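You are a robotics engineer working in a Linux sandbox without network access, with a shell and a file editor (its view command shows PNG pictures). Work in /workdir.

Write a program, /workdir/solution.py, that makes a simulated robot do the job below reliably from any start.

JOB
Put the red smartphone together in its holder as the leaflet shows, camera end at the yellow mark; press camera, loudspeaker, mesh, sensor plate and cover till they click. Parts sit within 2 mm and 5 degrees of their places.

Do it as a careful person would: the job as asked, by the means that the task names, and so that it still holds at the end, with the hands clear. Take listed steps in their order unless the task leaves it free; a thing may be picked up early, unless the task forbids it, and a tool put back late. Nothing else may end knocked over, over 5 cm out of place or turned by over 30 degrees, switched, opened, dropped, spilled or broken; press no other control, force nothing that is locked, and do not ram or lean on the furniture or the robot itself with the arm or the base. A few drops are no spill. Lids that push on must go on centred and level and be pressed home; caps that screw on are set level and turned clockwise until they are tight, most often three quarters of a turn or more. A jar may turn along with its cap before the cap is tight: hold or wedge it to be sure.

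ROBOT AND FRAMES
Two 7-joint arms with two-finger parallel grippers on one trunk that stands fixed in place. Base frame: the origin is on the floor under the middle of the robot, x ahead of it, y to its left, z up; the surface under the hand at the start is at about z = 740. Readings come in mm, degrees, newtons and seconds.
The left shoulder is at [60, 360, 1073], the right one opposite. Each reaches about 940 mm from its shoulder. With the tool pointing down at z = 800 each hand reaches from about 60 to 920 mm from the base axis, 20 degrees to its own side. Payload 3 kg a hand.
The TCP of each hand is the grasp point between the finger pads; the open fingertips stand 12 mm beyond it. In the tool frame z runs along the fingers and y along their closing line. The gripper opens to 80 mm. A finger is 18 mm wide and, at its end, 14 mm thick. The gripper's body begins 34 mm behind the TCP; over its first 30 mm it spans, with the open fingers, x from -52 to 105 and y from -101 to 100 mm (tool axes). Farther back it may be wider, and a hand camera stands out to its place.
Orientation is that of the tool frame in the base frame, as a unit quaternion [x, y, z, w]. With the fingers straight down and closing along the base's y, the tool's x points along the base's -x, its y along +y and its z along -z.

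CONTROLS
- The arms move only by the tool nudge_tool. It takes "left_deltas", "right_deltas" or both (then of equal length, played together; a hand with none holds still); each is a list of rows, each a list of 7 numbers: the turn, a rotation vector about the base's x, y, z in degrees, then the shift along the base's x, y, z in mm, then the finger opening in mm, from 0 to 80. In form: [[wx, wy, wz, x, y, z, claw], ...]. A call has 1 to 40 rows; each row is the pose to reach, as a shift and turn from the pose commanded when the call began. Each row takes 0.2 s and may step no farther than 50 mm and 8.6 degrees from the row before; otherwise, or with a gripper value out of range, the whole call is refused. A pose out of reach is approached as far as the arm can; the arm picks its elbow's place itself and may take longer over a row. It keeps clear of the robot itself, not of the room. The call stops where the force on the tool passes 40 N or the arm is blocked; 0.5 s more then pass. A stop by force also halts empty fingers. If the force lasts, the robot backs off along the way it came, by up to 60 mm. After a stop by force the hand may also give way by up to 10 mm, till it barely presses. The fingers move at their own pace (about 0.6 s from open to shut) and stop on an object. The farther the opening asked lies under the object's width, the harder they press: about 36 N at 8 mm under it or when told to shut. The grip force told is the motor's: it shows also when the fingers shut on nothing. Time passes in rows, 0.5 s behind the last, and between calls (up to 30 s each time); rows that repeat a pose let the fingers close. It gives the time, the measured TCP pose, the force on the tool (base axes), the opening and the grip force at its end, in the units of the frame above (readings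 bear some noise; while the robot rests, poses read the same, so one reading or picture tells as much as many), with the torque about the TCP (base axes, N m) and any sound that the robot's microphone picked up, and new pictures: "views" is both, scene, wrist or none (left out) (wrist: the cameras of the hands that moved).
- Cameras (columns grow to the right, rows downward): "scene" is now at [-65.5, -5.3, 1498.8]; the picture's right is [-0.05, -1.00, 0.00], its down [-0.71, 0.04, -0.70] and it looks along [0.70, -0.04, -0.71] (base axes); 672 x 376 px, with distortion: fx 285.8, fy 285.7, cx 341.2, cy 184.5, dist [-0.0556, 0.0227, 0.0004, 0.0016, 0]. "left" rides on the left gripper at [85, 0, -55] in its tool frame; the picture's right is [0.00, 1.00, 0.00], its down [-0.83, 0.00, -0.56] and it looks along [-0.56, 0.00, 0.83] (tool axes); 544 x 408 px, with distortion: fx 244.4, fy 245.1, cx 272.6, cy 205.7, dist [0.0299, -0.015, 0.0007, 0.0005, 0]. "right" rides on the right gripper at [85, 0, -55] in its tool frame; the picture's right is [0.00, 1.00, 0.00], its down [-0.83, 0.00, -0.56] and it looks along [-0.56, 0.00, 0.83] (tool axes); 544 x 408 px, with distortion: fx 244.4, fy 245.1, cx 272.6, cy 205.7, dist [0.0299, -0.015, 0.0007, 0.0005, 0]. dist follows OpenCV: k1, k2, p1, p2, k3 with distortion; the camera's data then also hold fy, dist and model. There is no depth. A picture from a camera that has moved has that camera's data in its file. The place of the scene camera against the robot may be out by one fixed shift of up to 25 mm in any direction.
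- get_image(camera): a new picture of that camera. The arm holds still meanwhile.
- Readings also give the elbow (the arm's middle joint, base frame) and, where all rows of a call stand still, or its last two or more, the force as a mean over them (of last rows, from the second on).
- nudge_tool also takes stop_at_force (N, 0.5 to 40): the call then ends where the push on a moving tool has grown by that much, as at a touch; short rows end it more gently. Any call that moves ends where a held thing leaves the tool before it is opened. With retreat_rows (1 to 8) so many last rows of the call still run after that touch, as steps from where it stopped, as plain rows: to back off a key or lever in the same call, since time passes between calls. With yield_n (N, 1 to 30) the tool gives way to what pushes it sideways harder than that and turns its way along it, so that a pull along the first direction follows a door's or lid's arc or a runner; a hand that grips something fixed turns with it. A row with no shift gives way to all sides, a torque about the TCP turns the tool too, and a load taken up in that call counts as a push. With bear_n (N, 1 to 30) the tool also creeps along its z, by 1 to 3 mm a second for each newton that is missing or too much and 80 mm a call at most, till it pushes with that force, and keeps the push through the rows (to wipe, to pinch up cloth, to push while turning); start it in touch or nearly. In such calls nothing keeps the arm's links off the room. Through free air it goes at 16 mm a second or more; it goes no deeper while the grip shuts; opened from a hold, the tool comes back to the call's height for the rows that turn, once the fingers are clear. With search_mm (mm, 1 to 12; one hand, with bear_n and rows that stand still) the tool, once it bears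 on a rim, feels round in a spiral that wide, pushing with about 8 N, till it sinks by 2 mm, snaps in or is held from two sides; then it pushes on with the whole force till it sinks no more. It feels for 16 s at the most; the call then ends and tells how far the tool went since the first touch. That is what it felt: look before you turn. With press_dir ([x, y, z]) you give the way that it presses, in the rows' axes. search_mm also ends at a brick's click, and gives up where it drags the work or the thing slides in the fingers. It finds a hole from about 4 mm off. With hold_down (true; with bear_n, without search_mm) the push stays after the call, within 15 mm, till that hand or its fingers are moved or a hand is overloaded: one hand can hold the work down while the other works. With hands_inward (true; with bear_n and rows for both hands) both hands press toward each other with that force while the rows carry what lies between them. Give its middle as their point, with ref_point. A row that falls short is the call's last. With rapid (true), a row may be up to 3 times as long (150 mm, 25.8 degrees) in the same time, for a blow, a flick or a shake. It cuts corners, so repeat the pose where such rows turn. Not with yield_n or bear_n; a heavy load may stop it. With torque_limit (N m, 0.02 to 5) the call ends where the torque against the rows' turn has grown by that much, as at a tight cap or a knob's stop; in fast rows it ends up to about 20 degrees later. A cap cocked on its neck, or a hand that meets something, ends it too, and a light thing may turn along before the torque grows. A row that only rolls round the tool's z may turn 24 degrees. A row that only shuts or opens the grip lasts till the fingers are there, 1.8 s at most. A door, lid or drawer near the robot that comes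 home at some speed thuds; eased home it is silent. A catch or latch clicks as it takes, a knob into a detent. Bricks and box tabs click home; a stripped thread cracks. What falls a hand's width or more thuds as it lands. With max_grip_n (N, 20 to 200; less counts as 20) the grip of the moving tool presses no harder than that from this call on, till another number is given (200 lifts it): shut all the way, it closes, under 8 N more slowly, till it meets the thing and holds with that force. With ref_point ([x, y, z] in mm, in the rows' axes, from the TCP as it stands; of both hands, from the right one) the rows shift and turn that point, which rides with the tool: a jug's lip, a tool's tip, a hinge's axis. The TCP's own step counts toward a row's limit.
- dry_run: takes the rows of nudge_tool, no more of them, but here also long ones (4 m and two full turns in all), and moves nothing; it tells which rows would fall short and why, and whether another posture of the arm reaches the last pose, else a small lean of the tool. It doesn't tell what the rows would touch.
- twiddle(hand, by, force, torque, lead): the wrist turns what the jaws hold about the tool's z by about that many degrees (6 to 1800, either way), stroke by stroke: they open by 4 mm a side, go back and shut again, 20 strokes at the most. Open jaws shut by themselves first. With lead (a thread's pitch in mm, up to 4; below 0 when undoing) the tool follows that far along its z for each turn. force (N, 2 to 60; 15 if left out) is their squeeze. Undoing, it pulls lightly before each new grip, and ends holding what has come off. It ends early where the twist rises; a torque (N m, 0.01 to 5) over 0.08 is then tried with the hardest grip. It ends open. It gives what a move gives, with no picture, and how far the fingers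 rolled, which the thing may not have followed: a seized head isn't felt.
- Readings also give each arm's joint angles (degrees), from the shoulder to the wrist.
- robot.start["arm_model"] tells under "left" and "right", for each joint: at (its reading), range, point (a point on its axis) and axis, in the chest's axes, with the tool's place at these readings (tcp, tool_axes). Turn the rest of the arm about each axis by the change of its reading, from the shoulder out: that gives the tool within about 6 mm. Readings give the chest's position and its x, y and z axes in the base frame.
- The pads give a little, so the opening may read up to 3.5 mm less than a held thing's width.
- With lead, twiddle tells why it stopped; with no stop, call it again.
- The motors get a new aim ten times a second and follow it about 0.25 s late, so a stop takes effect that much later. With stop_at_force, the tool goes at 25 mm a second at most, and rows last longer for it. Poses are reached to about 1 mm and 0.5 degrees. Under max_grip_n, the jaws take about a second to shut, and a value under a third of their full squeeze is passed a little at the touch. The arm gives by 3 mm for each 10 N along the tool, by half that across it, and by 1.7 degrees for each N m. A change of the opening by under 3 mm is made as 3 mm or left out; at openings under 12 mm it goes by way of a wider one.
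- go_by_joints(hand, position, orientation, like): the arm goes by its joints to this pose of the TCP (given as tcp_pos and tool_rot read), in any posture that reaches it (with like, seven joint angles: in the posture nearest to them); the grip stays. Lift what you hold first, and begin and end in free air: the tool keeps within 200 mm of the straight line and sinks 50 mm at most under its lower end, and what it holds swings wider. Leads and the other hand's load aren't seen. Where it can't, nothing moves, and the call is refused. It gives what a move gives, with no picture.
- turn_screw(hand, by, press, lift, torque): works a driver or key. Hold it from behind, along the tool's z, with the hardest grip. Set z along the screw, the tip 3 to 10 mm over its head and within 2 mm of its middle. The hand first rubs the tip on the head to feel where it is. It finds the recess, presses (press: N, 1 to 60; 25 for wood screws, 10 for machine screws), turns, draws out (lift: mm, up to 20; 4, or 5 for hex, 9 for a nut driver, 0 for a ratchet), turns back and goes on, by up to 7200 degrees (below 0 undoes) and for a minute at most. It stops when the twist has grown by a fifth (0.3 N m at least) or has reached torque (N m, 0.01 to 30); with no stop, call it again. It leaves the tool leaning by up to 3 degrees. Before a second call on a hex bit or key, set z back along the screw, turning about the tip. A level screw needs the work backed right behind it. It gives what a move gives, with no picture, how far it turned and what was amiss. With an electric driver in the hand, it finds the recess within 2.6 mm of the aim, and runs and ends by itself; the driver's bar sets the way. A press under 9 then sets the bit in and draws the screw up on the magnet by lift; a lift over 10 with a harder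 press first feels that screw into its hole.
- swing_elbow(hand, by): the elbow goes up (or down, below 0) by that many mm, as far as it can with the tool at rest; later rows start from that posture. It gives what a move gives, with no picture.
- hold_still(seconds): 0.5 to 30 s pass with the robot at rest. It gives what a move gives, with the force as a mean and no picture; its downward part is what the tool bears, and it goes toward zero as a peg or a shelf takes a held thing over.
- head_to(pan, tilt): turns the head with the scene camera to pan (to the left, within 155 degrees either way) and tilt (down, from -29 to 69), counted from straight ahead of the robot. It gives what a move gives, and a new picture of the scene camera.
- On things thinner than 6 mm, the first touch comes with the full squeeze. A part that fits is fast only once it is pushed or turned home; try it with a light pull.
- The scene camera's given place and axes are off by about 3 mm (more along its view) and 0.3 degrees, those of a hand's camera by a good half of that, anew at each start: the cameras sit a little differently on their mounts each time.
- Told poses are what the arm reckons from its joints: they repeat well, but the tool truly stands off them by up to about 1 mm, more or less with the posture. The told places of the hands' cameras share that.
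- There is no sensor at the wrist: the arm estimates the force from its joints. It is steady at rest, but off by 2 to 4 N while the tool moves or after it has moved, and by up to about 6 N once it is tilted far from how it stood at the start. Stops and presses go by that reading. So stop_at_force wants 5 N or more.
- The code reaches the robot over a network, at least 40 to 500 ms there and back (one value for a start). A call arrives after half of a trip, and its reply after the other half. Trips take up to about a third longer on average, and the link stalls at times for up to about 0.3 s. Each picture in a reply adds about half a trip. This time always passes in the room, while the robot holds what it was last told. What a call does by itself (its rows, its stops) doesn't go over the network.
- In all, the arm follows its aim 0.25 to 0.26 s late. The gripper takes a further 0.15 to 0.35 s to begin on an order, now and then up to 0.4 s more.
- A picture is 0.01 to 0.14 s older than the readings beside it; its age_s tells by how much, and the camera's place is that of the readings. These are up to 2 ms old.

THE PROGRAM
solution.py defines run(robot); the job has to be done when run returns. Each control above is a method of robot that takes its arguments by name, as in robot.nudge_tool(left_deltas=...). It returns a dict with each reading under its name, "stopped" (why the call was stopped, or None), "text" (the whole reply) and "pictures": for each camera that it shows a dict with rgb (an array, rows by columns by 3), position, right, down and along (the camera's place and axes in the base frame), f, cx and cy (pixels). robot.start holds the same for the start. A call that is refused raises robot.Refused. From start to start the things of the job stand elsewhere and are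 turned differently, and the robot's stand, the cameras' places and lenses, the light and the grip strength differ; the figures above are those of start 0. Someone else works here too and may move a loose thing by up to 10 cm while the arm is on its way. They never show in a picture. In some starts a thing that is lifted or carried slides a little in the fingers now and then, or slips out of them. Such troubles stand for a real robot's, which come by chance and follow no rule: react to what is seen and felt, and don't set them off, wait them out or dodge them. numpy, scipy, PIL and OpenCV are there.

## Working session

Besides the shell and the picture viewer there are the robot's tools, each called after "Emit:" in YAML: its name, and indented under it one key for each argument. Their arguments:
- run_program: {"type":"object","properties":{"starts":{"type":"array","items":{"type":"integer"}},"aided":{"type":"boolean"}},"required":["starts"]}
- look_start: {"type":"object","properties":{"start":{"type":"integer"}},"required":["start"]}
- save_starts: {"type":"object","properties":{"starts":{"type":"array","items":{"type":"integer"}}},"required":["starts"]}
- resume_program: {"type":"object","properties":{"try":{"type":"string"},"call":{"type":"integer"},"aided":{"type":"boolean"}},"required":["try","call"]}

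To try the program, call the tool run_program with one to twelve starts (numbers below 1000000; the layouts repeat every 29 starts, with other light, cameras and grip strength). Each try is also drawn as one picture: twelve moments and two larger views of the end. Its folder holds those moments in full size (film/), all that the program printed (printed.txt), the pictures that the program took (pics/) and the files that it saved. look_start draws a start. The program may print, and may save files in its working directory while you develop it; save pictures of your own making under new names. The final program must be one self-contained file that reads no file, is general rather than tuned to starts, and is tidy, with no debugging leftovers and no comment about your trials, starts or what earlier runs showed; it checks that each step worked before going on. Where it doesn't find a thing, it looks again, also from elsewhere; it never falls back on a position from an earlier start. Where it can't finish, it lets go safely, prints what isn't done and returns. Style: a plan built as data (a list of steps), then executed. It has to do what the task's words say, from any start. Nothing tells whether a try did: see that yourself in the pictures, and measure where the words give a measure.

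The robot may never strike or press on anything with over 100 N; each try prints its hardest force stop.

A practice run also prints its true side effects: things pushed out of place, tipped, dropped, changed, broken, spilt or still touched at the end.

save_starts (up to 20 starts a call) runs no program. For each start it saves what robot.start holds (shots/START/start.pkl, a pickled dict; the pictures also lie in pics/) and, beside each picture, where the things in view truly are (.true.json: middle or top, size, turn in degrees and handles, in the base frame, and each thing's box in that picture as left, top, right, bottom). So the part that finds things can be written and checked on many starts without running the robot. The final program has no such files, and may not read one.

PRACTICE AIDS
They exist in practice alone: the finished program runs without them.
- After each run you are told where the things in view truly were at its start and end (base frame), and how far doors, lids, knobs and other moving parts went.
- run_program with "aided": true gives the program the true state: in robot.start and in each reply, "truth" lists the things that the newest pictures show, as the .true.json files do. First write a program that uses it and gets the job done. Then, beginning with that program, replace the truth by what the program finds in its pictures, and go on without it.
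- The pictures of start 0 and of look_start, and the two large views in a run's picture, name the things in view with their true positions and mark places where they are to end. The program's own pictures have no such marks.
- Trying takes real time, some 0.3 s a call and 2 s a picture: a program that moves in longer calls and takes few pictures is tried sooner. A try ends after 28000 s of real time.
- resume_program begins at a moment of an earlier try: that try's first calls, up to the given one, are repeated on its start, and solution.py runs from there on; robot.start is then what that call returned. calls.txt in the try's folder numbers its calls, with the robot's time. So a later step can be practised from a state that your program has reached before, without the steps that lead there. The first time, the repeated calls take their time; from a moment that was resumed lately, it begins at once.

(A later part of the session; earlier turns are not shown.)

```bash
cd /workdir; cat > tab.py <<'E'
import json,pickle,glob
names={}
for s in range(29):
    T={}
    mats=[]
    for c in ['scene','left','right']:
        for t in json.load(open(f'shots/{s}/pics/000_{c}.true.json'))['things']:
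            if t['name']=='parts mat':
                k=(tuple(t['centre']),tuple(t['size']),t['yaw'])
                if k not in mats: mats.append(k)
            else: T[t['name']]=t
    d=pickle.load(open(f'shots/{s}/start.pkl','rb'))
    print('==',s,d['left_tcp_pos'],d['right_tcp_pos'],d['chest position'],d['head pan, tilt'])
    for n,t in sorted(T.items()):
        if n in('keypad','front cover','new small screen') and s>3: continue
        print('   ',n,t['centre'],t['size'],t['yaw'],t['tilt'],t['foot_top_z'],{k:v for k,v in t.items() if k not in('name','centre','size','yaw','tilt','foot_top_z','box')} or '')
    print('   mats',mats)
E
python3 tab.py | head -230
```

```text
== 0 [652.6, 200.1, 1057.5] [610.6, -327.6, 1036.4] [-0.1, 0.0, 1073.1] [-3.1, 45.3]
    charging port board [695.0, -254.0, 752.0] [25.0, 18.0, 4.0] -93.0 0 [750.0, 754.0] 
    compact back cover [630.0, 78.0, 745.0] [58.0, 124.0, 10.0] 35.0 0 [740.0, 750.0] 
    compact battery [785.0, -173.0, 753.0] [51.0, 56.0, 6.0] -92.0 0 [750.0, 756.0] 
    compact phone frame [814.0, 185.0, 752.0] [58.0, 124.0, 5.0] -95.0 0 [750.0, 755.0] 
    earpiece [643.0, -254.0, 752.0] [11.0, 13.0, 5.0] -87.0 0 [750.0, 755.0] 
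    fingerprint sensor plate [747.0, -255.0, 750.0] [51.0, 22.0, 5.0] -92.0 0 [748.0, 753.0] 
    front cover [738.0, -505.0, 760.0] [48.0, 112.0, 9.0] -90.0 0 [756.0, 765.0] 
    keypad [712.0, -505.0, 762.0] [38.0, 44.0, 8.0] -90.0 0 [758.0, 766.0] 
    loudspeaker [655.0, -172.0, 752.0] [24.0, 18.0, 5.0] -87.0 0 [750.0, 755.0] 
    new small screen [640.0, -370.0, 752.0] [34.0, 44.0, 4.0] -90.0 0 [750.0, 754.0] 
    slotted speaker mesh [599.0, -172.0, 751.0] [20.0, 6.0, 3.0] -90.0 0 [750.0, 753.0] 
    small main board [801.0, -255.0, 752.0] [48.0, 22.0, 4.0] -88.0 0 [750.0, 754.0] 
    twin camera [711.0, -172.0, 753.0] [24.0, 13.0, 7.0] -94.0 0 [750.0, 757.0] 
    vibration motor [593.0, -254.0, 752.0] [10.0, 13.0, 5.0] -93.0 0 [750.0, 755.0] 
   mats [((728.0, -370.0, 745.0), (104.0, 250.0, 10.0), -90.0), ((695.0, -214.0, 745.0), (164.0, 260.0, 10.0), -90.0)]
== 1 [635.5, 216.5, 1017.8] [452.2, -248.4, 1018.7] [-0.1, -0.1, 1073.1] [0.0, 42.4]
    charging port board [740.0, -237.0, 752.0] [25.0, 18.0, 4.0] -96.0 0 [750.0, 754.0] 
    compact back cover [703.0, 75.0, 747.0] [58.0, 124.0, 10.0] 84.0 3 [740.0, 755.0] 
    compact battery [834.0, -159.0, 753.0] [51.0, 56.0, 6.0] -95.0 0 [750.0, 756.0] 
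    compact phone frame [730.0, 190.0, 752.0] [58.0, 124.0, 5.0] -88.0 0 [750.0, 755.0] 
    earpiece [688.0, -234.0, 752.0] [11.0, 13.0, 5.0] -90.0 0 [750.0, 755.0] 
    fingerprint sensor plate [792.0, -239.0, 750.0] [51.0, 22.0, 5.0] -95.0 0 [748.0, 753.0] 
    keypad [712.0, -505.0, 762.0] [38.0, 44.0, 8.0] -90.0 0 [758.0, 766.0] 
    loudspeaker [704.0, -153.0, 752.0] [24.0, 18.0, 5.0] -90.0 0 [750.0, 755.0] 
    new small screen [640.0, -370.0, 752.0] [34.0, 44.0, 4.0] -90.0 0 [750.0, 754.0] 
    slotted speaker mesh [648.0, -151.0, 751.0] [20.0, 6.0, 3.0] -93.0 0 [750.0, 753.0] 
    small main board [846.0, -241.0, 752.0] [48.0, 22.0, 4.0] -91.0 0 [750.0, 754.0] 
    twin camera [760.0, -156.0, 753.0] [24.0, 13.0, 7.0] -97.0 0 [750.0, 757.0] 
    vibration motor [638.0, -232.0, 752.0] [10.0, 13.0, 5.0] -96.0 0 [750.0, 755.0] 
   mats [((731.0, 146.0, 745.0), (180.0, 170.0, 10.0), -90.0), ((728.0, -370.0, 745.0), (104.0, 250.0, 10.0), -90.0), ((742.0, -197.0, 745.0), (164.0, 260.0, 10.0), -93.0)]
== 2 [625.4, 192.0, 1073.5] [532.4, -253.4, 1075.5] [0.1, -0.1, 1073.0] [-6.0, 43.0]
    charging port board [732.0, -222.0, 752.0] [25.0, 18.0, 4.0] -91.0 0 [750.0, 754.0] 
    compact back cover [873.0, 94.0, 745.0] [58.0, 124.0, 10.0] 12.0 0 [740.0, 750.0] 
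    compact battery [819.0, -136.0, 753.0] [51.0, 56.0, 6.0] -90.0 0 [750.0, 756.0] 
    compact phone frame [715.0, 166.0, 752.0] [58.0, 124.0, 5.0] -83.0 0 [750.0, 755.0] 
    earpiece [680.0, -224.0, 752.0] [11.0, 13.0, 5.0] -85.0 0 [750.0, 755.0] 
    fingerprint sensor plate [784.0, -219.0, 750.0] [51.0, 22.0, 5.0] -90.0 0 [748.0, 753.0] 
    keypad [712.0, -505.0, 762.0] [38.0, 44.0, 8.0] -90.0 0 [758.0, 766.0] 
    loudspeaker [689.0, -141.0, 752.0] [24.0, 18.0, 5.0] -85.0 0 [750.0, 755.0] 
    new small screen [640.0, -370.0, 752.0] [34.0, 44.0, 4.0] -90.0 0 [750.0, 754.0] 
    slotted speaker mesh [633.0, -144.0, 751.0] [20.0, 6.0, 3.0] -88.0 0 [750.0, 753.0] 
    small main board [838.0, -217.0, 752.0] [48.0, 22.0, 4.0] -86.0 0 [750.0, 754.0] 
    twin camera [745.0, -139.0, 753.0] [24.0, 13.0, 7.0] -92.0 0 [750.0, 757.0] 
    vibration motor [630.0, -226.0, 752.0] [10.0, 13.0, 5.0] -91.0 0 [750.0, 755.0] 
   mats [((718.0, 123.0, 745.0), (180.0, 170.0, 10.0), -85.0), ((731.0, -182.0, 745.0), (164.0, 260.0, 10.0), -88.0), ((728.0, -370.0, 745.0), (104.0, 250.0, 10.0), -90.0)]
== 3 [478.9, 229.1, 1037.0] [577.5, -313.6, 1065.1] [-0.1, 0.0, 1072.8] [10.7, 47.5]
    charging port board [664.0, -148.0, 752.0] [25.0, 18.0, 4.0] -93.0 0 [750.0, 754.0] 
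    compact back cover [598.0, 49.0, 745.0] [58.0, 124.0, 10.0] 88.0 0 [740.0, 750.0] 
    compact battery [755.0, -67.0, 753.0] [51.0, 56.0, 6.0] -92.0 0 [750.0, 756.0] 
    compact phone frame [664.0, 277.0, 752.0] [58.0, 124.0, 5.0] -89.0 0 [750.0, 755.0] 
    earpiece [612.0, -148.0, 752.0] [11.0, 13.0, 5.0] -87.0 0 [750.0, 755.0] 
    fingerprint sensor plate [716.0, -149.0, 750.0] [51.0, 22.0, 5.0] -92.0 0 [748.0, 753.0] 
    front cover [738.0, -405.0, 760.0] [48.0, 112.0, 9.0] -90.0 0 [756.0, 765.0] 
    keypad [712.0, -405.0, 762.0] [38.0, 44.0, 8.0] -90.0 0 [758.0, 766.0] 
    loudspeaker [625.0, -66.0, 752.0] [24.0, 18.0, 5.0] -87.0 0 [750.0, 755.0] 
    new small screen [640.0, -270.0, 752.0] [34.0, 44.0, 4.0] -90.0 0 [750.0, 754.0] 
    slotted speaker mesh [569.0, -65.0, 751.0] [20.0, 6.0, 3.0] -90.0 0 [750.0, 753.0] 
    small main board [770.0, -149.0, 752.0] [48.0, 22.0, 4.0] -88.0 0 [750.0, 754.0] 
    twin camera [681.0, -66.0, 753.0] [24.0, 13.0, 7.0] -94.0 0 [750.0, 757.0] 
    vibration motor [562.0, -147.0, 752.0] [10.0, 13.0, 5.0] -93.0 0 [750.0, 755.0] 
   mats [((663.0, 233.0, 745.0), (180.0, 170.0, 10.0), -91.0), ((728.0, -270.0, 745.0), (104.0, 250.0, 10.0), -90.0)]
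== 4 [599.9, 134.9, 1006.5] [554.3, -327.4, 990.3] [0.1, 0.0, 1073.0] [0.4, 42.9]
    charging port board [734.0, -238.0, 752.0] [25.0, 18.0, 4.0] -87.0 0 [750.0, 754.0] 
    compact back cover [700.0, 66.0, 748.0] [58.0, 124.0, 10.0] 82.0 0 [743.0, 753.0] 
    compact battery [814.0, -146.0, 753.0] [51.0, 56.0, 6.0] -86.0 0 [750.0, 756.0] 
    compact phone frame [666.0, 167.0, 752.0] [58.0, 124.0, 5.0] -78.0 0 [750.0, 755.0] 
    earpiece [682.0, -244.0, 752.0] [11.0, 13.0, 5.0] -81.0 0 [750.0, 755.0] 
    fingerprint sensor plate [786.0, -232.0, 750.0] [51.0, 22.0, 5.0] -86.0 0 [748.0, 753.0] 
    loudspeaker [685.0, -161.0, 752.0] [24.0, 18.0, 5.0] -81.0 0 [750.0, 755.0] 
    slotted speaker mesh [629.0, -167.0, 751.0] [20.0, 6.0, 3.0] -84.0 0 [750.0, 753.0] 
    small main board [839.0, -226.0, 752.0] [48.0, 22.0, 4.0] -82.0 0 [750.0, 754.0] 
    twin camera [741.0, -155.0, 753.0] [24.0, 13.0, 7.0] -88.0 0 [750.0, 757.0] 
    vibration motor [633.0, -249.0, 752.0] [10.0, 13.0, 5.0] -87.0 0 [750.0, 755.0] 
   mats [((673.0, 124.0, 745.0), (180.0, 170.0, 10.0), -80.0), ((728.0, -370.0, 745.0), (104.0, 250.0, 10.0), -90.0), ((730.0, -198.0, 745.0), (164.0, 260.0, 10.0), -84.0)]
== 5 [539.0, 164.2, 1014.5] [468.8, -220.2, 992.8] [0.1, -0.0, 1073.0] [-3.8, 44.8]
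    charging port board [706.0, -190.0, 752.0] [25.0, 18.0, 4.0] -97.0 0 [750.0, 754.0] 
    compact back cover [616.0, 129.0, 747.0] [58.0, 124.0, 10.0] -174.0 3 [740.0, 754.0] 
    compact battery [801.0, -114.0, 753.0] [51.0, 56.0, 6.0] -96.0 0 [750.0, 756.0] 
    compact phone frame [705.0, 225.0, 752.0] [58.0, 124.0, 5.0] -102.0 0 [750.0, 755.0] 
    earpiece [654.0, -187.0, 752.0] [11.0, 13.0, 5.0] -91.0 0 [750.0, 755.0] 
    fingerprint sensor plate [758.0, -193.0, 750.0] [51.0, 22.0, 5.0] -96.0 0 [748.0, 753.0] 
    loudspeaker [671.0, -106.0, 752.0] [24.0, 18.0, 5.0] -91.0 0 [750.0, 755.0] 
    slotted speaker mesh [615.0, -102.0, 751.0] [20.0, 6.0, 3.0] -94.0 0 [750.0, 753.0] 
    small main board [811.0, -197.0, 752.0] [48.0, 22.0, 4.0] -92.0 0 [750.0, 754.0] 
    twin camera [727.0, -109.0, 753.0] [24.0, 13.0, 7.0] -98.0 0 [750.0, 757.0] 
    vibration motor [604.0, -184.0, 752.0] [10.0, 13.0, 5.0] -97.0 0 [750.0, 755.0] 
   mats [((694.0, 182.0, 745.0), (180.0, 170.0, 10.0), -104.0), ((708.0, -150.0, 745.0), (164.0, 260.0, 10.0), -94.0), ((728.0, -320.0, 745.0), (104.0, 250.0, 10.0), -90.0)]
== 6 [504.5, 145.3, 1047.2] [569.2, -259.0, 1076.9] [-0.1, -0.1, 1073.0] [-1.6, 44.9]
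    charging port board [743.0, -241.0, 752.0] [25.0, 18.0, 4.0] -93.0 0 [750.0, 754.0] 
    compact back cover [586.0, 29.0, 745.0] [58.0, 124.0, 10.0] 160.0 0 [740.0, 750.0] 
    compact battery [833.0, -159.0, 753.0] [51.0, 56.0, 6.0] -92.0 0 [750.0, 756.0] 
    compact phone frame [733.0, 167.0, 752.0] [58.0, 124.0, 5.0] -87.0 0 [750.0, 755.0] 
    earpiece [691.0, -241.0, 752.0] [11.0, 13.0, 5.0] -87.0 0 [750.0, 755.0] 
    fingerprint sensor plate [795.0, -241.0, 750.0] [51.0, 22.0, 5.0] -92.0 0 [748.0, 753.0] 
    loudspeaker [703.0, -159.0, 752.0] [24.0, 18.0, 5.0] -87.0 0 [750.0, 755.0] 
    slotted speaker mesh [647.0, -159.0, 751.0] [20.0, 6.0, 3.0] -90.0 0 [750.0, 753.0] 
    small main board [849.0, -241.0, 752.0] [48.0, 22.0, 4.0] -88.0 0 [750.0, 754.0] 
    twin camera [759.0, -159.0, 753.0] [24.0, 13.0, 7.0] -94.0 0 [750.0, 757.0] 
    vibration motor [641.0, -241.0, 752.0] [10.0, 13.0, 5.0] -93.0 0 [750.0, 755.0] 
   mats [((734.0, 123.0, 745.0), (180.0, 170.0, 10.0), -89.0), ((728.0, -370.0, 745.0), (104.0, 250.0, 10.0), -90.0), ((743.0, -201.0, 745.0), (164.0, 260.0, 10.0), -90.0)]
== 7 [505.9, 94.4, 986.5] [584.6, -295.2, 1089.8] [-0.0, 0.1, 1073.0] [-1.3, 45.0]
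    charging port board [734.0, -234.0, 752.0] [25.0, 18.0, 4.0] -85.0 0 [750.0, 754.0] 
    compact back cover [619.0, 57.0, 747.0] [58.0, 124.0, 10.0] 126.0 2 [740.0, 753.0] 
    compact battery [812.0, -141.0, 753.0] [51.0, 56.0, 6.0] -84.0 0 [750.0, 756.0] 
    compact phone frame [733.0, 173.0, 752.0] [58.0, 124.0, 5.0] -84.0 0 [750.0, 755.0] 
    earpiece [683.0, -241.0, 752.0] [11.0, 13.0, 5.0] -79.0 0 [750.0, 755.0] 
    fingerprint sensor plate [786.0, -227.0, 750.0] [51.0, 22.0, 5.0] -84.0 0 [748.0, 753.0] 
    loudspeaker [684.0, -158.0, 752.0] [24.0, 18.0, 5.0] -79.0 0 [750.0, 755.0] 
    slotted speaker mesh [628.0, -166.0, 751.0] [20.0, 6.0, 3.0] -82.0 0 [750.0, 753.0] 
    small main board [839.0, -220.0, 752.0] [48.0, 22.0, 4.0] -80.0 0 [750.0, 754.0] 
    twin camera [739.0, -151.0, 753.0] [24.0, 13.0, 7.0] -86.0 0 [750.0, 757.0] 
    vibration motor [633.0, -248.0, 752.0] [10.0, 13.0, 5.0] -85.0 0 [750.0, 755.0] 
   mats [((736.0, 129.0, 745.0), (180.0, 170.0, 10.0), -86.0), ((728.0, -370.0, 745.0), (104.0, 250.0, 10.0), -90.0), ((729.0, -195.0, 745.0), (164.0, 260.0, 10.0), -82.0)]
== 8 [574.4, 195.1, 1006.3] [489.9, -258.5, 1077.4] [-0.1, -0.0, 1072.9] [0.4, 45.2]
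    charging port board [720.0, -201.0, 752.0] [25.0, 18.0, 4.0] -91.0 0 [750.0, 754.0] 
    compact back cover [590.0, 79.0, 745.0] [58.0, 124.0, 10.0] 15.0 0 [740.0, 750.0] 
    compact battery [807.0, -117.0, 753.0] [51.0, 56.0, 6.0] -90.0 0 [750.0, 756.0] 
    compact phone frame [733.0, 240.0, 752.0] [58.0, 124.0, 5.0] -88.0 0 [750.0, 755.0] 
    earpiece [668.0, -203.0, 752.0] [11.0, 13.0, 5.0] -85.0 0 [750.0, 755.0] 
    fingerprint sensor plate [771.0, -200.0, 750.0] [51.0, 22.0, 5.0] -90.0 0 [748.0, 753.0] 
    loudspeaker [677.0, -120.0, 752.0] [24.0, 18.0, 5.0] -85.0 0 [750.0, 755.0] 
    slotted speaker mesh [621.0, -122.0, 751.0] [20.0, 6.0, 3.0] -88.0 0 [750.0, 753.0] 
    small main board [825.0, -198.0, 752.0] [48.0, 22.0, 4.0] -86.0 0 [750.0, 754.0] 
    twin camera [733.0, -119.0, 753.0] [24.0, 13.0, 7.0] -92.0 0 [750.0, 757.0] 
    vibration motor [618.0, -204.0, 752.0] [10.0, 13.0, 5.0] -91.0 0 [750.0, 755.0] 
   mats [((733.0, 196.0, 745.0), (180.0, 170.0, 10.0), -90.0), ((728.0, -320.0, 745.0), (104.0, 250.0, 10.0), -90.0), ((718.0, -161.0, 745.0), (164.0, 260.0, 10.0), -88.0)]
== 9 [655.8, 133.1, 1005.6] [511.9, -312.4, 1064.1] [0.0, -0.1, 1072.9] [-5.7, 45.3]
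    charging port board [733.0, -232.0, 752.0] [25.0, 18.0, 4.0] -84.0 0 [750.0, 754.0] 
    compact back cover [661.0, 88.0, 748.0] [58.0, 124.0, 10.0] -82.0 0 [743.0, 753.0] 
    compact battery [808.0, -136.0, 753.0] [51.0, 56.0, 6.0] -83.0 0 [750.0, 756.0] 
    compact phone frame [645.0, 177.0, 752.0] [58.0, 124.0, 5.0] -77.0 0 [750.0, 755.0] 
    earpiece [682.0, -240.0, 752.0] [11.0, 13.0, 5.0] -78.0 0 [750.0, 755.0] 
    fingerprint sensor plate [784.0, -223.0, 750.0] [51.0, 22.0, 5.0] -83.0 0 [748.0, 753.0] 
    loudspeaker [680.0, -157.0, 752.0] [24.0, 18.0, 5.0] -78.0 0 [750.0, 755.0] 
    slotted speaker mesh [625.0, -166.0, 751.0] [20.0, 6.0, 3.0] -81.0 0 [750.0, 753.0] 
    small main board [838.0, -214.0, 752.0] [48.0, 22.0, 4.0] -79.0 0 [750.0, 754.0] 
    twin camera [735.0, -148.0, 753.0] [24.0, 13.0, 7.0] -85.0 0 [750.0, 757.0] 
    vibration motor [632.0, -248.0, 752.0] [10.0, 13.0, 5.0] -84.0 0 [750.0, 755.0] 
   mats [((653.0, 134.0, 745.0), (180.0, 170.0, 10.0), -79.0), ((728.0, -370.0, 745.0), (104.0, 250.0, 10.0), -90.0), ((726.0, -192.0, 745.0), (164.0, 260.0, 10.0), -81.0)]
== 10 [547.4, 145.7, 1034.8] [566.2, -375.2, 1072.5] [0.1, 0.0, 1073.1] [-9.2, 45.6]
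    charging port board [692.0, -231.0, 752.0] [25.0, 18.0, 4.0] -83.0 0 [750.0, 754.0] 
    compact back cover [829.0, 75.0, 747.0] [58.0, 124.0, 10.0] -85.0 2 [740.0, 754.0] 
    compact battery [766.0, -134.0, 753.0] [51.0, 56.0, 6.0] -82.0 0 [750.0, 756.0] 
    compact phone frame [722.0, 174.0, 752.0] [58.0, 124.0, 5.0] -84.0 0 [750.0, 755.0] 
    earpiece [641.0, -240.0, 752.0] [11.0, 13.0, 5.0] -77.0 0 [750.0, 755.0] 
    fingerprint sensor plate [743.0, -221.0, 750.0] [51.0, 22.0, 5.0] -82.0 0 [748.0, 753.0] 
    loudspeaker [638.0, -157.0, 752.0] [24.0, 18.0, 5.0] -77.0 0 [750.0, 755.0] 
    slotted speaker mesh [583.0, -168.0, 751.0] [20.0, 6.0, 3.0] -80.0 0 [750.0, 753.0] 
    small main board [796.0, -212.0, 752.0] [48.0, 22.0, 4.0] -78.0 0 [750.0, 754.0] 
    twin camera [693.0, -147.0, 753.0] [24.0, 13.0, 7.0] -84.0 0 [750.0, 757.0] 
    vibration motor [592.0, -249.0, 752.0] [10.0, 13.0, 5.0] -83.0 0 [750.0, 755.0] 
   mats [((725.0, 130.0, 745.0), (180.0, 170.0, 10.0), -86.0), ((728.0, -370.0, 745.0), (104.0, 250.0, 10.0), -90.0)]
== 11 [605.7, 182.9, 1075.6] [500.1, -258.5, 1044.9] [0.2, -0.1, 1073.1] [21.1, 43.2]
    charging port board [723.0, -218.0, 752.0] [25.0, 18.0, 4.0] -98.0 0 [750.0, 754.0] 
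    compact back cover [884.0, 60.0, 746.0] [58.0, 124.0, 10.0] 81.0 1 [740.0, 753.0] 
    compact battery [820.0, -145.0, 753.0] [51.0, 56.0, 6.0] -97.0 0 [750.0, 756.0] 
    compact phone frame [753.0, 190.0, 752.0] [58.0, 124.0, 5.0] -87.0 0 [750.0, 755.0] 
    earpiece [671.0, -213.0, 752.0] [11.0, 13.0, 5.0] -92.0 0 [750.0, 755.0] 
    fingerprint sensor plate [774.0, -223.0, 750.0] [51.0, 22.0, 5.0] -97.0 0 [748.0, 753.0] 
    loudspeaker [690.0, -133.0, 752.0] [24.0, 18.0, 5.0] -92.0 0 [750.0, 755.0] 
    slotted speaker mesh [635.0, -127.0, 751.0] [20.0, 6.0, 3.0] -95.0 0 [750.0, 753.0] 
    small main board [828.0, -228.0, 752.0] [48.0, 22.0, 4.0] -93.0 0 [750.0, 754.0] 
    twin camera [746.0, -138.0, 753.0] [24.0, 13.0, 7.0] -99.0 0 [750.0, 757.0] 
    vibration motor [621.0, -208.0, 752.0] [10.0, 13.0, 5.0] -98.0 0 [750.0, 755.0] 
   mats [((753.0, 146.0, 745.0), (180.0, 170.0, 10.0), -89.0), ((726.0, -178.0, 745.0), (164.0, 260.0, 10.0), -95.0), ((728.0, -370.0, 745.0), (104.0, 250.0, 10.0), -90.0)]
== 12 [562.8, 201.9, 1073.3] [504.2, -268.8, 1061.9] [-0.0, -0.0, 1073.1] [4.6, 44.6]
    charging port board [712.0, -231.0, 752.0] [25.0, 18.0, 4.0] -86.0 0 [750.0, 754.0] 
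    compact back cover [864.0, 83.0, 745.0] [58.0, 124.0, 10.0] -37.0 0 [740.0, 750.0] 
    compact battery [791.0, -139.0, 753.0] [51.0, 56.0, 6.0] -85.0 0 [750.0, 756.0] 
    compact phone frame [697.0, 183.0, 752.0] [58.0, 124.0, 5.0] -94.0 0 [750.0, 755.0] 
    earpiece [660.0, -238.0, 752.0] [11.0, 13.0, 5.0] -80.0 0 [750.0, 755.0] 
    fingerprint sensor plate [763.0, -225.0, 750.0] [51.0, 22.0, 5.0] -85.0 0 [748.0, 753.0] 
    loudspeaker [662.0, -155.0, 752.0] [24.0, 18.0, 5.0] -80.0 0 [750.0, 755.0] 
    slotted speaker mesh [606.0, -162.0, 751.0] [20.0, 6.0, 3.0] -83.0 0 [750.0, 753.0] 
    small main board [817.0, -218.0, 752.0] [48.0, 22.0, 4.0] -81.0 0 [750.0, 754.0] 
    twin camera [717.0, -148.0, 753.0] [24.0, 13.0, 7.0] -87.0 0 [750.0, 757.0] 
    vibration motor [611.0, -244.0, 752.0] [10.0, 13.0, 5.0] -86.0 0 [750.0, 755.0] 
   mats [((693.0, 139.0, 745.0), (180.0, 170.0, 10.0), -96.0), ((707.0, -192.0, 745.0), (164.0, 260.0, 10.0), -83.0), ((728.0, -370.0, 745.0), (104.0, 250.0, 10.0), -90.0)]
== 13 [471.9, 230.6, 1040.8] [573.4, -222.0, 986.6] [-0.1, -0.1, 1073.0] [0.1, 43.3]
    charging port board [703.0, -157.0, 752.0] [25.0, 18.0, 4.0] -91.0 0 [750.0, 754.0] 
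    compact back cover [783.0, 171.0, 747.0] [58.0, 124.0, 10.0] -80.0 3 [740.0, 754.0] 
    compact battery [790.0, -72.0, 753.0] [51.0, 56.0, 6.0] -90.0 0 [750.0, 756.0] 
    compact phone frame [716.0, 292.0, 752.0] [58.0, 124.0, 5.0] -89.0 0 [750.0, 755.0] 
    earpiece [651.0, -158.0, 752.0] [11.0, 13.0, 5.0] -85.0 0 [750.0, 755.0] 
    fingerprint sensor plate [755.0, -155.0, 750.0] [51.0, 22.0, 5.0] -90.0 0 [748.0, 753.0] 
    loudspeaker [660.0, -76.0, 752.0] [24.0, 18.0, 5.0] -85.0 0 [750.0, 755.0] 
    slotted speaker mesh [604.0, -78.0, 751.0] [20.0, 6.0, 3.0] -88.0 0 [750.0, 753.0] 
    small main board [809.0, -154.0, 752.0] [48.0, 22.0, 4.0] -86.0 0 [750.0, 754.0] 
    twin camera [716.0, -75.0, 753.0] [24.0, 13.0, 7.0] -92.0 0 [750.0, 757.0] 
    vibration motor [601.0, -160.0, 752.0] [10.0, 13.0, 5.0] -91.0 0 [750.0, 755.0] 
   mats [((728.0, -270.0, 745.0), (104.0, 250.0, 10.0), -90.0), ((702.0, -117.0, 745.0), (164.0, 260.0, 10.0), -88.0)]
== 14 [646.7, 264.5, 1071.5] [537.4, -239.8, 1077.5] [-0.0, -0.1, 1073.0] [0.7, 43.2]
    charging port board [745.0, -230.0, 752.0] [25.0, 18.0, 4.0] -89.0 0 [750.0, 754.0] 
    compact back cover [781.0, 89.0, 748.0] [58.0, 124.0, 10.0] -66.0 0 [743.0, 753.0] 
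    compact battery [829.0, -142.0, 753.0] [51.0, 56.0, 6.0] -88.0 0 [750.0, 756.0] 
    compact phone frame [704.0, 170.0, 752.0] [58.0, 124.0, 5.0] -75.0 0 [750.0, 755.0] 
    earpiece [694.0, -233.0, 752.0] [11.0, 13.0, 5.0] -83.0 0 [750.0, 755.0] 
    fingerprint sensor plate [797.0, -226.0, 750.0] [51.0, 22.0, 5.0] -88.0 0 [748.0, 753.0] 
    loudspeaker [700.0, -151.0, 752.0] [24.0, 18.0, 5.0] -83.0 0 [750.0, 755.0] 
    slotted speaker mesh [644.0, -154.0, 751.0] [20.0, 6.0, 3.0] -86.0 0 [750.0, 753.0] 
    small main board [851.0, -222.0, 752.0] [48.0, 22.0, 4.0] -84.0 0 [750.0, 754.0] 
    twin camera [756.0, -147.0, 753.0] [24.0, 13.0, 7.0] -90.0 0 [750.0, 757.0] 
    vibration motor [644.0, -237.0, 752.0] [10.0, 13.0, 5.0] -89.0 0 [750.0, 755.0] 
   mats [((714.0, 127.0, 745.0), (180.0, 170.0, 10.0), -77.0), ((743.0, -190.0, 745.0), (164.0, 260.0, 10.0), -86.0), ((728.0, -370.0, 745.0), (104.0, 250.0, 10.0), -90.0)]
== 15 [612.5, 326.1, 1048.8] [619.8, -197.0, 991.5] [-0.2, -0.0, 1073.0] [8.0, 44.9]
    charging port board [738.0, -126.0, 752.0] [25.0, 18.0, 4.0] -96.0 0 [750.0, 754.0] 
    compact back cover [602.0, 128.0, 745.0] [58.0, 124.0, 10.0] -13.0 0 [740.0, 750.0] 
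    compact battery [833.0, -49.0, 753.0] [51.0, 56.0, 6.0] -95.0 0 [750.0, 756.0] 
    compact phone frame [728.0, 289.0, 752.0] [58.0, 124.0, 5.0] -88.0 0 [750.0, 755.0] 
    earpiece [686.0, -123.0, 752.0] [11.0, 13.0, 5.0] -90.0 0 [750.0, 755.0] 
    fingerprint sensor plate [790.0, -128.0, 750.0] [51.0, 22.0, 5.0] -95.0 0 [748.0, 753.0] 
    loudspeaker [703.0, -41.0, 752.0] [24.0, 18.0, 5.0] -90.0 0 [750.0, 755.0] 
    slotted speaker mesh [647.0, -38.0, 751.0] [20.0, 6.0, 3.0] -93.0 0 [750.0, 753.0] 
    small main board [844.0, -131.0, 752.0] [48.0, 22.0, 4.0] -91.0 0 [750.0, 754.0] 
    twin camera [759.0, -45.0, 753.0] [24.0, 13.0, 7.0] -97.0 0 [750.0, 757.0] 
    vibration motor [636.0, -120.0, 752.0] [10.0, 13.0, 5.0] -96.0 0 [750.0, 755.0] 
   mats [((728.0, -270.0, 745.0), (104.0, 250.0, 10.0), -90.0), ((740.0, -86.0, 745.0), (164.0, 260.0, 10.0), -93.0)]
== 16 [536.4, 129.0, 1001.6] [532.8, -267.3, 1028.8] [-0.1, 0.3, 1072.9] [0.0, 44.6]
    charging port board [707.0, -243.0, 752.0] [25.0, 18.0, 4.0] -88.0 0 [750.0, 754.0] 
    compact back cover [595.0, 62.0, 745.0] [58.0, 124.0, 10.0] 157.0 0 [740.0, 750.0] 
    compact battery [789.0, -153.0, 753.0] [51.0, 56.0, 6.0] -87.0 0 [750.0, 756.0] 
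    compact phone frame [777.0, 164.0, 752.0] [58.0, 124.0, 5.0] -88.0 0 [750.0, 755.0] 
    earpiece [655.0, -248.0, 752.0] [11.0, 13.0, 5.0] -82.0 0 [750.0, 755.0] 
    fingerprint sensor plate [759.0, -238.0, 750.0] [51.0, 22.0, 5.0] -87.0 0 [748.0, 753.0] 
    loudspeaker [659.0, -165.0, 752.0] [24.0, 18.0, 5.0] -82.0 0 [750.0, 755.0] 
    slotted speaker mesh [604.0, -170.0, 751.0] [20.0, 6.0, 3.0] -85.0 0 [750.0, 753.0] 
    small main board [812.0, -233.0, 752.0] [48.0, 22.0, 4.0] -83.0 0 [750.0, 754.0] 
    twin camera [715.0, -160.0, 753.0] [24.0, 13.0, 7.0] -89.0 0 [750.0, 757.0] 
    vibration motor [605.0, -253.0, 752.0] [10.0, 13.0, 5.0] -88.0 0 [750.0, 755.0] Traceback (most recent call last):
  File "/workdir/tab.py", line 13, in <module>
    print('==',s,d['left_tcp_pos'],d['right_tcp_pos'],d['chest position'],d['head pan, tilt'])
    ~~~~~^^^^^^^^^^^^^^^^^^^^^^^^^^^^^^^^^^^^^^^^^^^^^^^^^^^^^^^^^^^^^^^^^^^^^^^^^^^^^^^^^^^^^
BrokenPipeError: [Errno 32] Broken pipe
```

```bash
cd /workdir; cat > mont.py <<'E'
import pickle,cv2,numpy as np,json
ims=[]
for s in range(29):
    d=pickle.load(open(f'shots/{s}/start.pkl','rb'))
    p=d['pictures']['scene']
    P=np.array([760,-60,800.])-p['position']
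    u=int(p['cx']+p['f']*P@p['right']/(P@p['along']));v=int(p['cy']+p['f']*P@p['down']/(P@p['along']))
    im=cv2.copyMakeBorder(p['rgb'],200,200,200,200,0)[v+200-85:v+200+65,u+200-120:u+200+130]
    im=cv2.resize(im,None,fx=1.3,fy=1.3,interpolation=cv2.INTER_CUBIC)[...,::-1].copy()
    cv2.putText(im,str(s),(3,20),0,.7,(0,0,255),2)
    ims.append(im)
ims.append(ims[0]*0)
cv2.imwrite('m.png',np.vstack([np.hstack(ims[i*5:i*5+5]) for i in range(6)]))
for s in range(29):
    T={}
    for c in ['scene','left','right']:
        for t in json.load(open(f'shots/{s}/pics/000_{c}.true.json'))['things']: T[t['name']]=t
    print(s,*[(T[n]['centre'],T[n]['yaw'],T[n]['tilt']) if n in T else None for n in ['compact phone frame','compact back cover','small main board']])
E
python3 mont.py
```

```text
0 ([814.0, 185.0, 752.0], -95.0, 0) ([630.0, 78.0, 745.0], 35.0, 0) ([801.0, -255.0, 752.0], -88.0, 0)
1 ([730.0, 190.0, 752.0], -88.0, 0) ([703.0, 75.0, 747.0], 84.0, 3) ([846.0, -241.0, 752.0], -91.0, 0)
2 ([715.0, 166.0, 752.0], -83.0, 0) ([873.0, 94.0, 745.0], 12.0, 0) ([838.0, -217.0, 752.0], -86.0, 0)
3 ([664.0, 277.0, 752.0], -89.0, 0) ([598.0, 49.0, 745.0], 88.0, 0) ([770.0, -149.0, 752.0], -88.0, 0)
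4 ([666.0, 167.0, 752.0], -78.0, 0) ([700.0, 66.0, 748.0], 82.0, 0) ([839.0, -226.0, 752.0], -82.0, 0)
5 ([705.0, 225.0, 752.0], -102.0, 0) ([616.0, 129.0, 747.0], -174.0, 3) ([811.0, -197.0, 752.0], -92.0, 0)
6 ([733.0, 167.0, 752.0], -87.0, 0) ([586.0, 29.0, 745.0], 160.0, 0) ([849.0, -241.0, 752.0], -88.0, 0)
7 ([733.0, 173.0, 752.0], -84.0, 0) ([619.0, 57.0, 747.0], 126.0, 2) ([839.0, -220.0, 752.0], -80.0, 0)
8 ([733.0, 240.0, 752.0], -88.0, 0) ([590.0, 79.0, 745.0], 15.0, 0) ([825.0, -198.0, 752.0], -86.0, 0)
9 ([645.0, 177.0, 752.0], -77.0, 0) ([661.0, 88.0, 748.0], -82.0, 0) ([838.0, -214.0, 752.0], -79.0, 0)
10 ([722.0, 174.0, 752.0], -84.0, 0) ([829.0, 75.0, 747.0], -85.0, 2) ([796.0, -212.0, 752.0], -78.0, 0)
11 ([753.0, 190.0, 752.0], -87.0, 0) ([884.0, 60.0, 746.0], 81.0, 1) ([828.0, -228.0, 752.0], -93.0, 0)
12 ([697.0, 183.0, 752.0], -94.0, 0) ([864.0, 83.0, 745.0], -37.0, 0) ([817.0, -218.0, 752.0], -81.0, 0)
13 ([716.0, 292.0, 752.0], -89.0, 0) ([783.0, 171.0, 747.0], -80.0, 3) ([809.0, -154.0, 752.0], -86.0, 0)
14 ([704.0, 170.0, 752.0], -75.0, 0) ([781.0, 89.0, 748.0], -66.0, 0) ([851.0, -222.0, 752.0], -84.0, 0)
15 ([728.0, 289.0, 752.0], -88.0, 0) ([602.0, 128.0, 745.0], -13.0, 0) ([844.0, -131.0, 752.0], -91.0, 0)
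16 ([777.0, 164.0, 752.0], -88.0, 0) ([595.0, 62.0, 745.0], 157.0, 0) ([812.0, -233.0, 752.0], -83.0, 0)
17 ([750.0, 188.0, 752.0], -91.0, 0) ([670.0, 80.0, 747.0], -114.0, 3) ([800.0, -256.0, 752.0], -89.0, 0)
18 ([736.0, 266.0, 752.0], -91.0, 0) ([582.0, 108.0, 745.0], 33.0, 0) ([796.0, -122.0, 752.0], -84.0, 0)
19 ([719.0, 191.0, 752.0], -89.0, 0) ([614.0, -13.0, 745.0], 17.0, 0) ([844.0, -224.0, 752.0], -79.0, 0)
20 ([794.0, 274.0, 752.0], -104.0, 0) ([830.0, 161.0, 748.0], 92.0, 0) ([860.0, -136.0, 752.0], -86.0, 0)
21 ([723.0, 234.0, 752.0], -87.0, 0) ([604.0, 109.0, 747.0], -85.0, 2) ([802.0, -189.0, 752.0], -88.0, 0)
22 ([710.0, 184.0, 752.0], -81.0, 0) ([793.0, 62.0, 747.0], -84.0, 2) ([852.0, -244.0, 752.0], -90.0, 0)
23 ([787.0, 164.0, 752.0], -87.0, 0) ([675.0, 106.0, 746.0], -172.0, 3) ([858.0, -245.0, 752.0], -90.0, 0)
24 ([690.0, 176.0, 752.0], -91.0, 0) ([581.0, 14.0, 746.0], -177.0, 2) ([848.0, -223.0, 752.0], -88.0, 0)
25 ([641.0, 181.0, 752.0], -88.0, 0) ([685.0, 73.0, 748.0], 123.0, 0) ([785.0, -216.0, 752.0], -89.0, 0)
26 ([776.0, 266.0, 752.0], -94.0, 0) ([600.0, 144.0, 745.0], 115.0, 0) ([787.0, -138.0, 752.0], -93.0, 0)
27 ([767.0, 193.0, 752.0], -86.0, 0) ([603.0, -8.0, 745.0], -57.0, 0) ([781.0, -241.0, 752.0], -91.0, 0)
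28 ([526.0, 131.0, 752.0], -50.0, 0) ([531.0, -8.0, 747.0], 123.0, 2) ([876.0, -72.0, 752.0], -46.0, 0)
```

View /workdir/m.png

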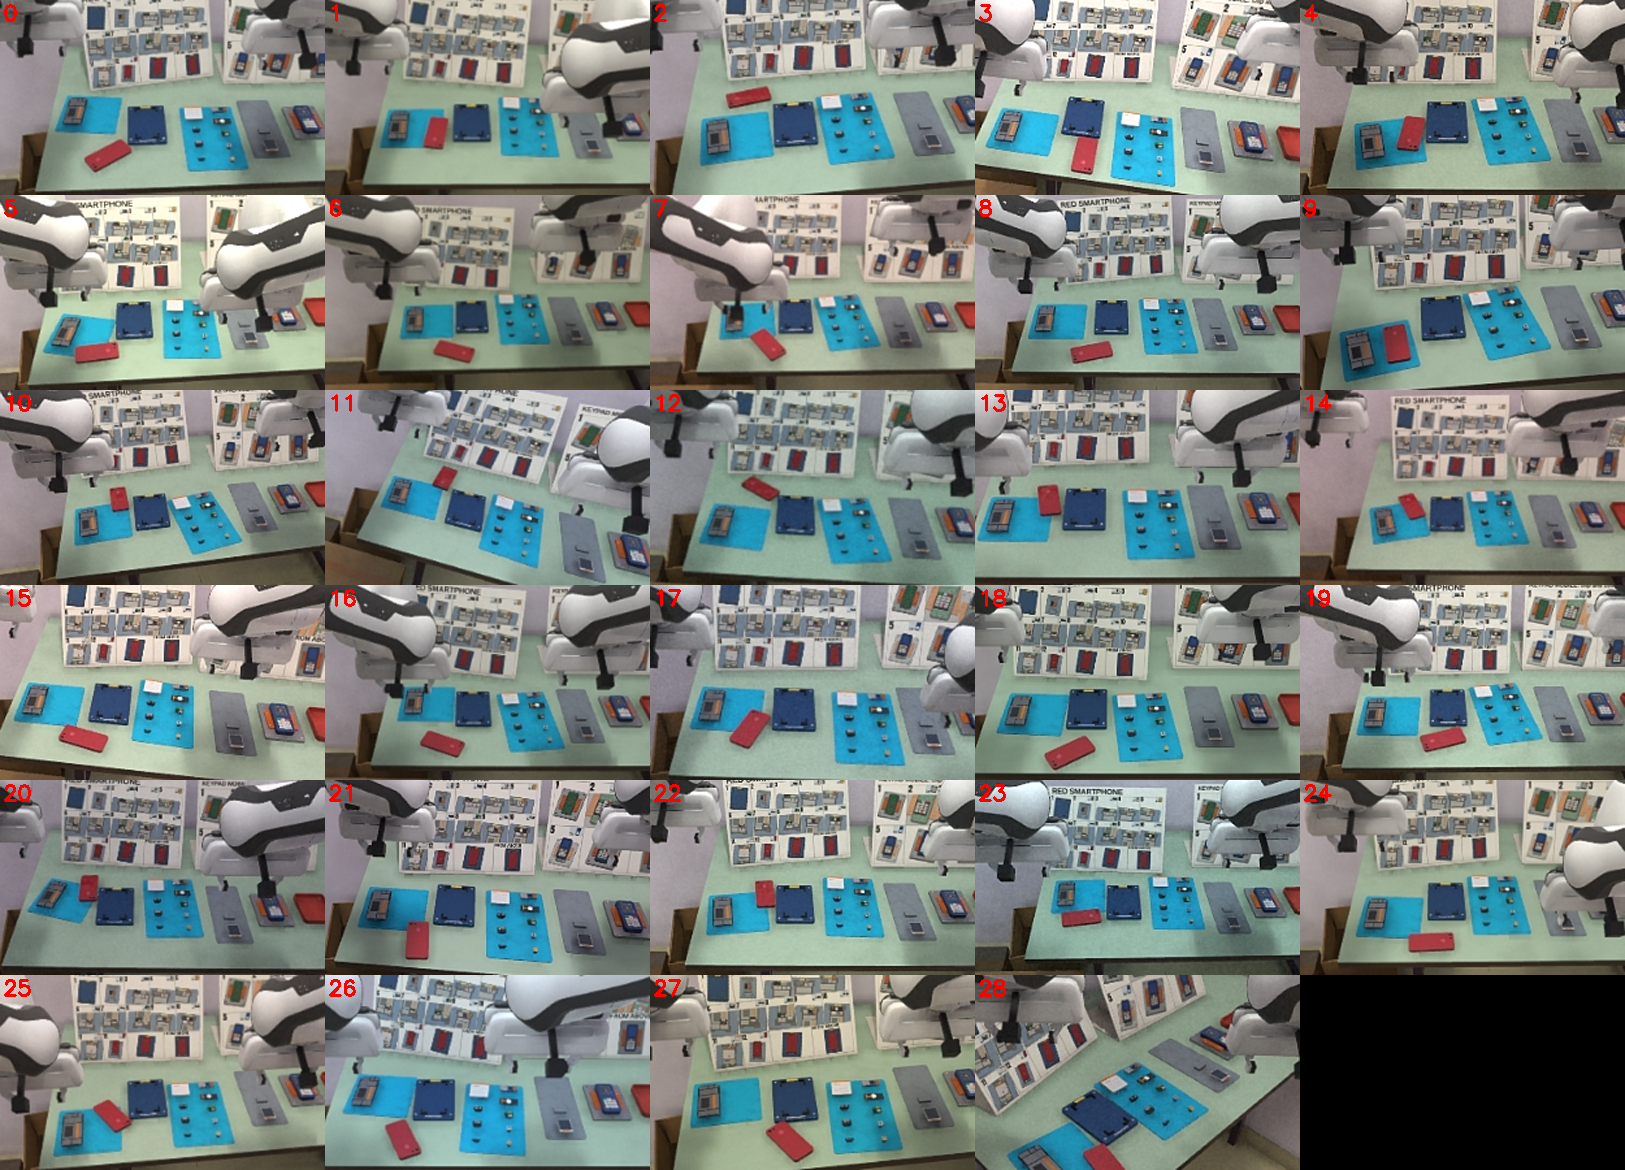

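```bash
cd /workdir; cat > base.py <<'E'
import numpy as np, pickle, json
from scipy.spatial.transform import Rotation as Rot
DOWN=Rot.from_quat([0,1,0,0])
def ori(yaw=0,pitch=0):
    # pitch>0 tips the fingers forward (camera looks further ahead)
    return Rot.from_euler('z',yaw,degrees=True)*Rot.from_euler('y',-pitch,degrees=True)*DOWN
class Arm:
    def __init__(s,robot,side):
        s.r=robot;s.side=side;st=robot.start
        s.p=np.array(st[side+'_tcp_pos'],float);s.R=Rot.from_quat(st[side+'_tool_rot']);s.w=min(80,st[side+'_grip_width']);s.last=st
    def go(s,p=None,R=None,w=None,step=40,hold=1,**kw):
        p=s.p if p is None else np.array(p,float);R=s.R if R is None else R;w=s.w if w is None else w
        d=p-s.p;rv=(R*s.R.inv()).as_rotvec(degrees=True)
        n=int(max(1,np.ceil(np.linalg.norm(d)/step),np.ceil(np.linalg.norm(rv)/8)))
        rows=[[*(rv*min(1,i/n)),*(d*min(1,i/n)),w] for i in range(1,n+1+hold)]
        o=s.r.nudge_tool(**{s.side+'_deltas':[[float(x) for x in r] for r in rows]},**kw)
        s.last=o;s.w=w
        mp=np.array(o[s.side+'_tcp_pos'])
        if o['stopped']: s.p=mp;s.R=Rot.from_quat(o[s.side+'_tool_rot'])
        else: s.p=p;s.R=R
        print(s.side,'t',o['time_s'],'cmd',np.round(p,1),'at',mp,'F',o[s.side+'_ft_force'],'w',o[s.side+'_grip_width'],o[s.side+'_finger_force'],o['stopped'])
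        return o
    def snap(s,name):
        o=s.r.get_image(camera=s.side)
        d={k:v for k,v in o.items()}
        d['tcp']=s.last[s.side+'_tcp_pos'];d['rot']=s.last[s.side+'_tool_rot']
        pickle.dump(d,open(name+'.pkl','wb'))
        return o
E
cat base.py > solution.py; cat >> solution.py <<'E'
def run(robot):
    L=Arm(robot,'left');Rr=Arm(robot,'right')
    print(robot.start.get('truth'))
    Rr.go([550,-400,1050])
    o=L.go([800,20,1000],ori(0,30));print(o['text']);print(list(o.keys()))
    o=L.snap('leaf0');print(o['text'],list(o.keys()))
    for i,(y,z,x) in enumerate([(100,1010,930),(-20,1010,930),(-140,1010,930),(-140,900,890),(-20,900,890),(100,900,890)]):
        L.go([x-30,y,z],ori(0,25));L.snap(f'leaf{i+1}')
    L.go([700,100,950],ori())
    L.go([760,-20,860],ori());L.snap('holder0')
    L.go([730,-20,800],ori());L.snap('holder1')
    L.go([780,-20,800],ori());L.snap('holder2')
    L.go([814,185,850],ori());L.snap('frame0')
    L.go([830,185,790],ori());L.snap('frame1')
    L.go([790,185,790],ori());L.snap('frame2')
    L.go([630,78,850],ori());L.snap('cover0')
    L.go([600,300,1000],ori())
    Rr.go([680,-214,900]);Rr.snap('mat0')
    for n,(x,y) in dict(board=(801,-255),plate=(747,-255),port=(695,-254),ear=(643,-254),motor=(593,-254),mesh=(599,-172),spk=(655,-172),cam=(711,-172),bat=(785,-173)).items():
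        Rr.go([x,y,775]);Rr.snap(n)
    Rr.go([600,-300,1000])
E
```

```text
(no output)
```

Emit:
run_program:
  starts: [0]
  aided: true

```text
start 0: the program ran to its end; ended at 46 s after 52 calls; force stops 0; side effects: none; picture: runs/004_start0/film.png
truly, at the start (base frame, mm): compact phone frame middle [814.0, 185.0, 752.0], turned -95.0 degrees; earpiece middle [643.0, -254.0, 752.0], turned -87.0 degrees; vibration motor middle [593.0, -254.0, 752.0], turned -93.0 degrees; charging port board middle [695.0, -254.0, 752.0], turned -93.0 degrees; small main board middle [801.0, -255.0, 752.0], turned -88.0 degrees; compact battery middle [785.0, -173.0, 753.0], turned -92.0 degrees; twin camera middle [711.0, -172.0, 753.0], turned -94.0 degrees; loudspeaker middle [655.0, -172.0, 752.0], turned -87.0 degrees; slotted speaker mesh middle [599.0, -172.0, 751.0], turned -90.0 degrees; fingerprint sensor plate middle [747.0, -255.0, 750.0], turned -92.0 degrees; compact back cover middle [630.0, 78.0, 745.0], turned 35.0 degrees; new small screen middle [640.0, -370.0, 752.0], turned -90.0 degrees; parts mat middle [728.0, -370.0, 745.0], turned -90.0 degrees; parts mat middle [695.0, -214.0, 745.0], turned -90.0 degrees; keypad middle [712.0, -505.0, 762.0], turned -90.0 degrees; front cover middle [738.0, -505.0, 760.0], turned -90.0 degrees
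truly, at the end (base frame, mm): compact phone frame middle [814.0, 185.0, 752.0], turned -95.0 degrees; earpiece middle [643.0, -254.0, 752.0], turned -87.0 degrees; vibration motor middle [593.0, -254.0, 752.0], turned -93.0 degrees; charging port board middle [695.0, -254.0, 752.0], turned -93.0 degrees; small main board middle [801.0, -255.0, 752.0], turned -88.0 degrees; compact battery middle [785.0, -173.0, 753.0], turned -92.0 degrees; twin camera middle [711.0, -172.0, 753.0], turned -94.0 degrees; loudspeaker middle [655.0, -172.0, 752.0], turned -87.0 degrees; slotted speaker mesh middle [599.0, -172.0, 751.0], turned -90.0 degrees; fingerprint sensor plate middle [747.0, -255.0, 750.0], turned -92.0 degrees; compact back cover middle [630.0, 78.0, 745.0], turned 35.0 degrees; new small screen middle [640.0, -370.0, 752.0], turned -90.0 degrees; parts mat middle [695.0, -214.0, 745.0], turned -90.0 degrees; parts mat middle [728.0, -370.0, 745.0], turned -90.0 degrees; keypad middle [712.0, -505.0, 762.0], turned -90.0 degrees; front cover middle [738.0, -505.0, 760.0], turned -90.0 degrees
, 'truth', 'pictures']
left t 6.4 cmd [ 900.  100. 1010.] at [ 898.   100.3 1009.6] F [-0.6, -1.0, -1.3] w 80.0 0.1 None
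left t 7.2 cmd [ 900.  -20. 1010.] at [ 897.9  100.4 1009.4] F [-0.7, -1.0, -1.4] w 80.0 0.3 None
left t 8.3 cmd [ 900. -140. 1010.] at [ 896.3   95.  1009.3] F [0.3, -2.1, -1.4] w 80.0 0.0 None
left t 10.1 cmd [ 860. -140.  900.] at [856.9  96.1 899.7] F [1.8, -0.4, 0.6] w 80.0 0.0 None
left t 11.5 cmd [860. -20. 900.] at [857.  216.1 899.4] F [-0.5, 0.0, 0.4] w 80.0 0.1 None
left t 13.1 cmd [860. 100. 900.] at [857.2 335.8 900. ] F [-0.3, 0.2, 0.1] w 80.0 0.1 None
left t 14.9 cmd [700. 100. 950.] at [696.2 335.7 949.6] F [0.8, 0.4, -1.9] w 80.0 0.2 None
left t 16.8 cmd [760. -20. 860.] at [757.2 215.1 859.5] F [0.9, 0.3, 0.3] w 80.0 0.1 None
left t 18.1 cmd [730. -20. 800.] at [727.  215.5 799.5] F [-0.2, -1.6, -0.4] w 80.0 0.0 None
left t 19.3 cmd [780. -20. 800.] at [776.9 215.5 799.2] F [1.0, -0.2, 0.0] w 80.0 0.2 None
left t 21.5 cmd [814. 185. 850.] at [811.  421.1 849.6] F [0.8, -0.2, -0.5] w 80.0 0.1 None
left t 22.7 cmd [830. 185. 790.] at [826.7 420.4 789.4] F [1.8, -1.0, -0.1] w 80.0 0.0 None
left t 23.7 cmd [790. 185. 790.] at [786.3 421.1 789.5] F [0.9, 0.1, -0.7] w 80.0 0.0 None
left t 25.8 cmd [630.  78. 850.] at [627.1 313.6 849.9] F [1.9, -0.1, 0.1] w 80.0 0.1 None
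left t 28.1 cmd [ 600.  300. 1000.] at [596.9 535.9 999.7] F [0.2, -0.2, 0.1] w 80.0 0.1 None
right t 31.1 cmd [ 680. -214.  900.] at [ 679.6 -214.7  899.4] F [2.3, 0.2, -2.1] w 80.0 0.0 None
right t 32.9 cmd [ 801. -255.  775.] at [ 800.6 -256.1  775.3] F [0.7, 0.0, -2.1] w 80.0 0.0 None
right t 34.9 cmd [ 747. -255.  775.] at [ 747.4 -255.3  775.3] F [0.5, 0.1, -0.7] w 80.0 0.2 None
right t 36.1 cmd [ 695. -254.  775.] at [ 694.8 -253.6  774.4] F [1.5, -0.1, -1.0] w 80.0 0.1 None
right t 37.3 cmd [ 643. -254.  775.] at [ 643.4 -253.8  774.8] F [0.1, 1.7, 0.0] w 80.0 0.1 None
right t 38.6 cmd [ 593. -254.  775.] at [ 593.3 -253.8  774.9] F [-0.6, 1.2, -0.1] w 80.0 0.0 None
right t 40.1 cmd [ 599. -172.  775.] at [ 599.4 -171.9  774.8] F [0.0, -0.5, -0.7] w 80.0 0.1 None
right t 41.4 cmd [ 655. -172.  775.] at [ 654.8 -171.8  774.2] F [-0.6, 0.4, -2.6] w 80.0 0.1 None
right t 42.6 cmd [ 711. -172.  775.] at [ 711.  -172.5  774.5] F [-0.7, 1.7, 0.3] w 80.0 0.0 None
right t 43.9 cmd [ 785. -173.  775.] at [ 785.  -172.8  775. ] F [-0.6, 0.8, -2.6] w 80.0 0.1 None
right t 46.3 cmd [ 600. -300. 1000.] at [ 600.1 -300.6 1000.1] F [-0.5, 1.2, -0.3] w 80.0 0.1 None
```

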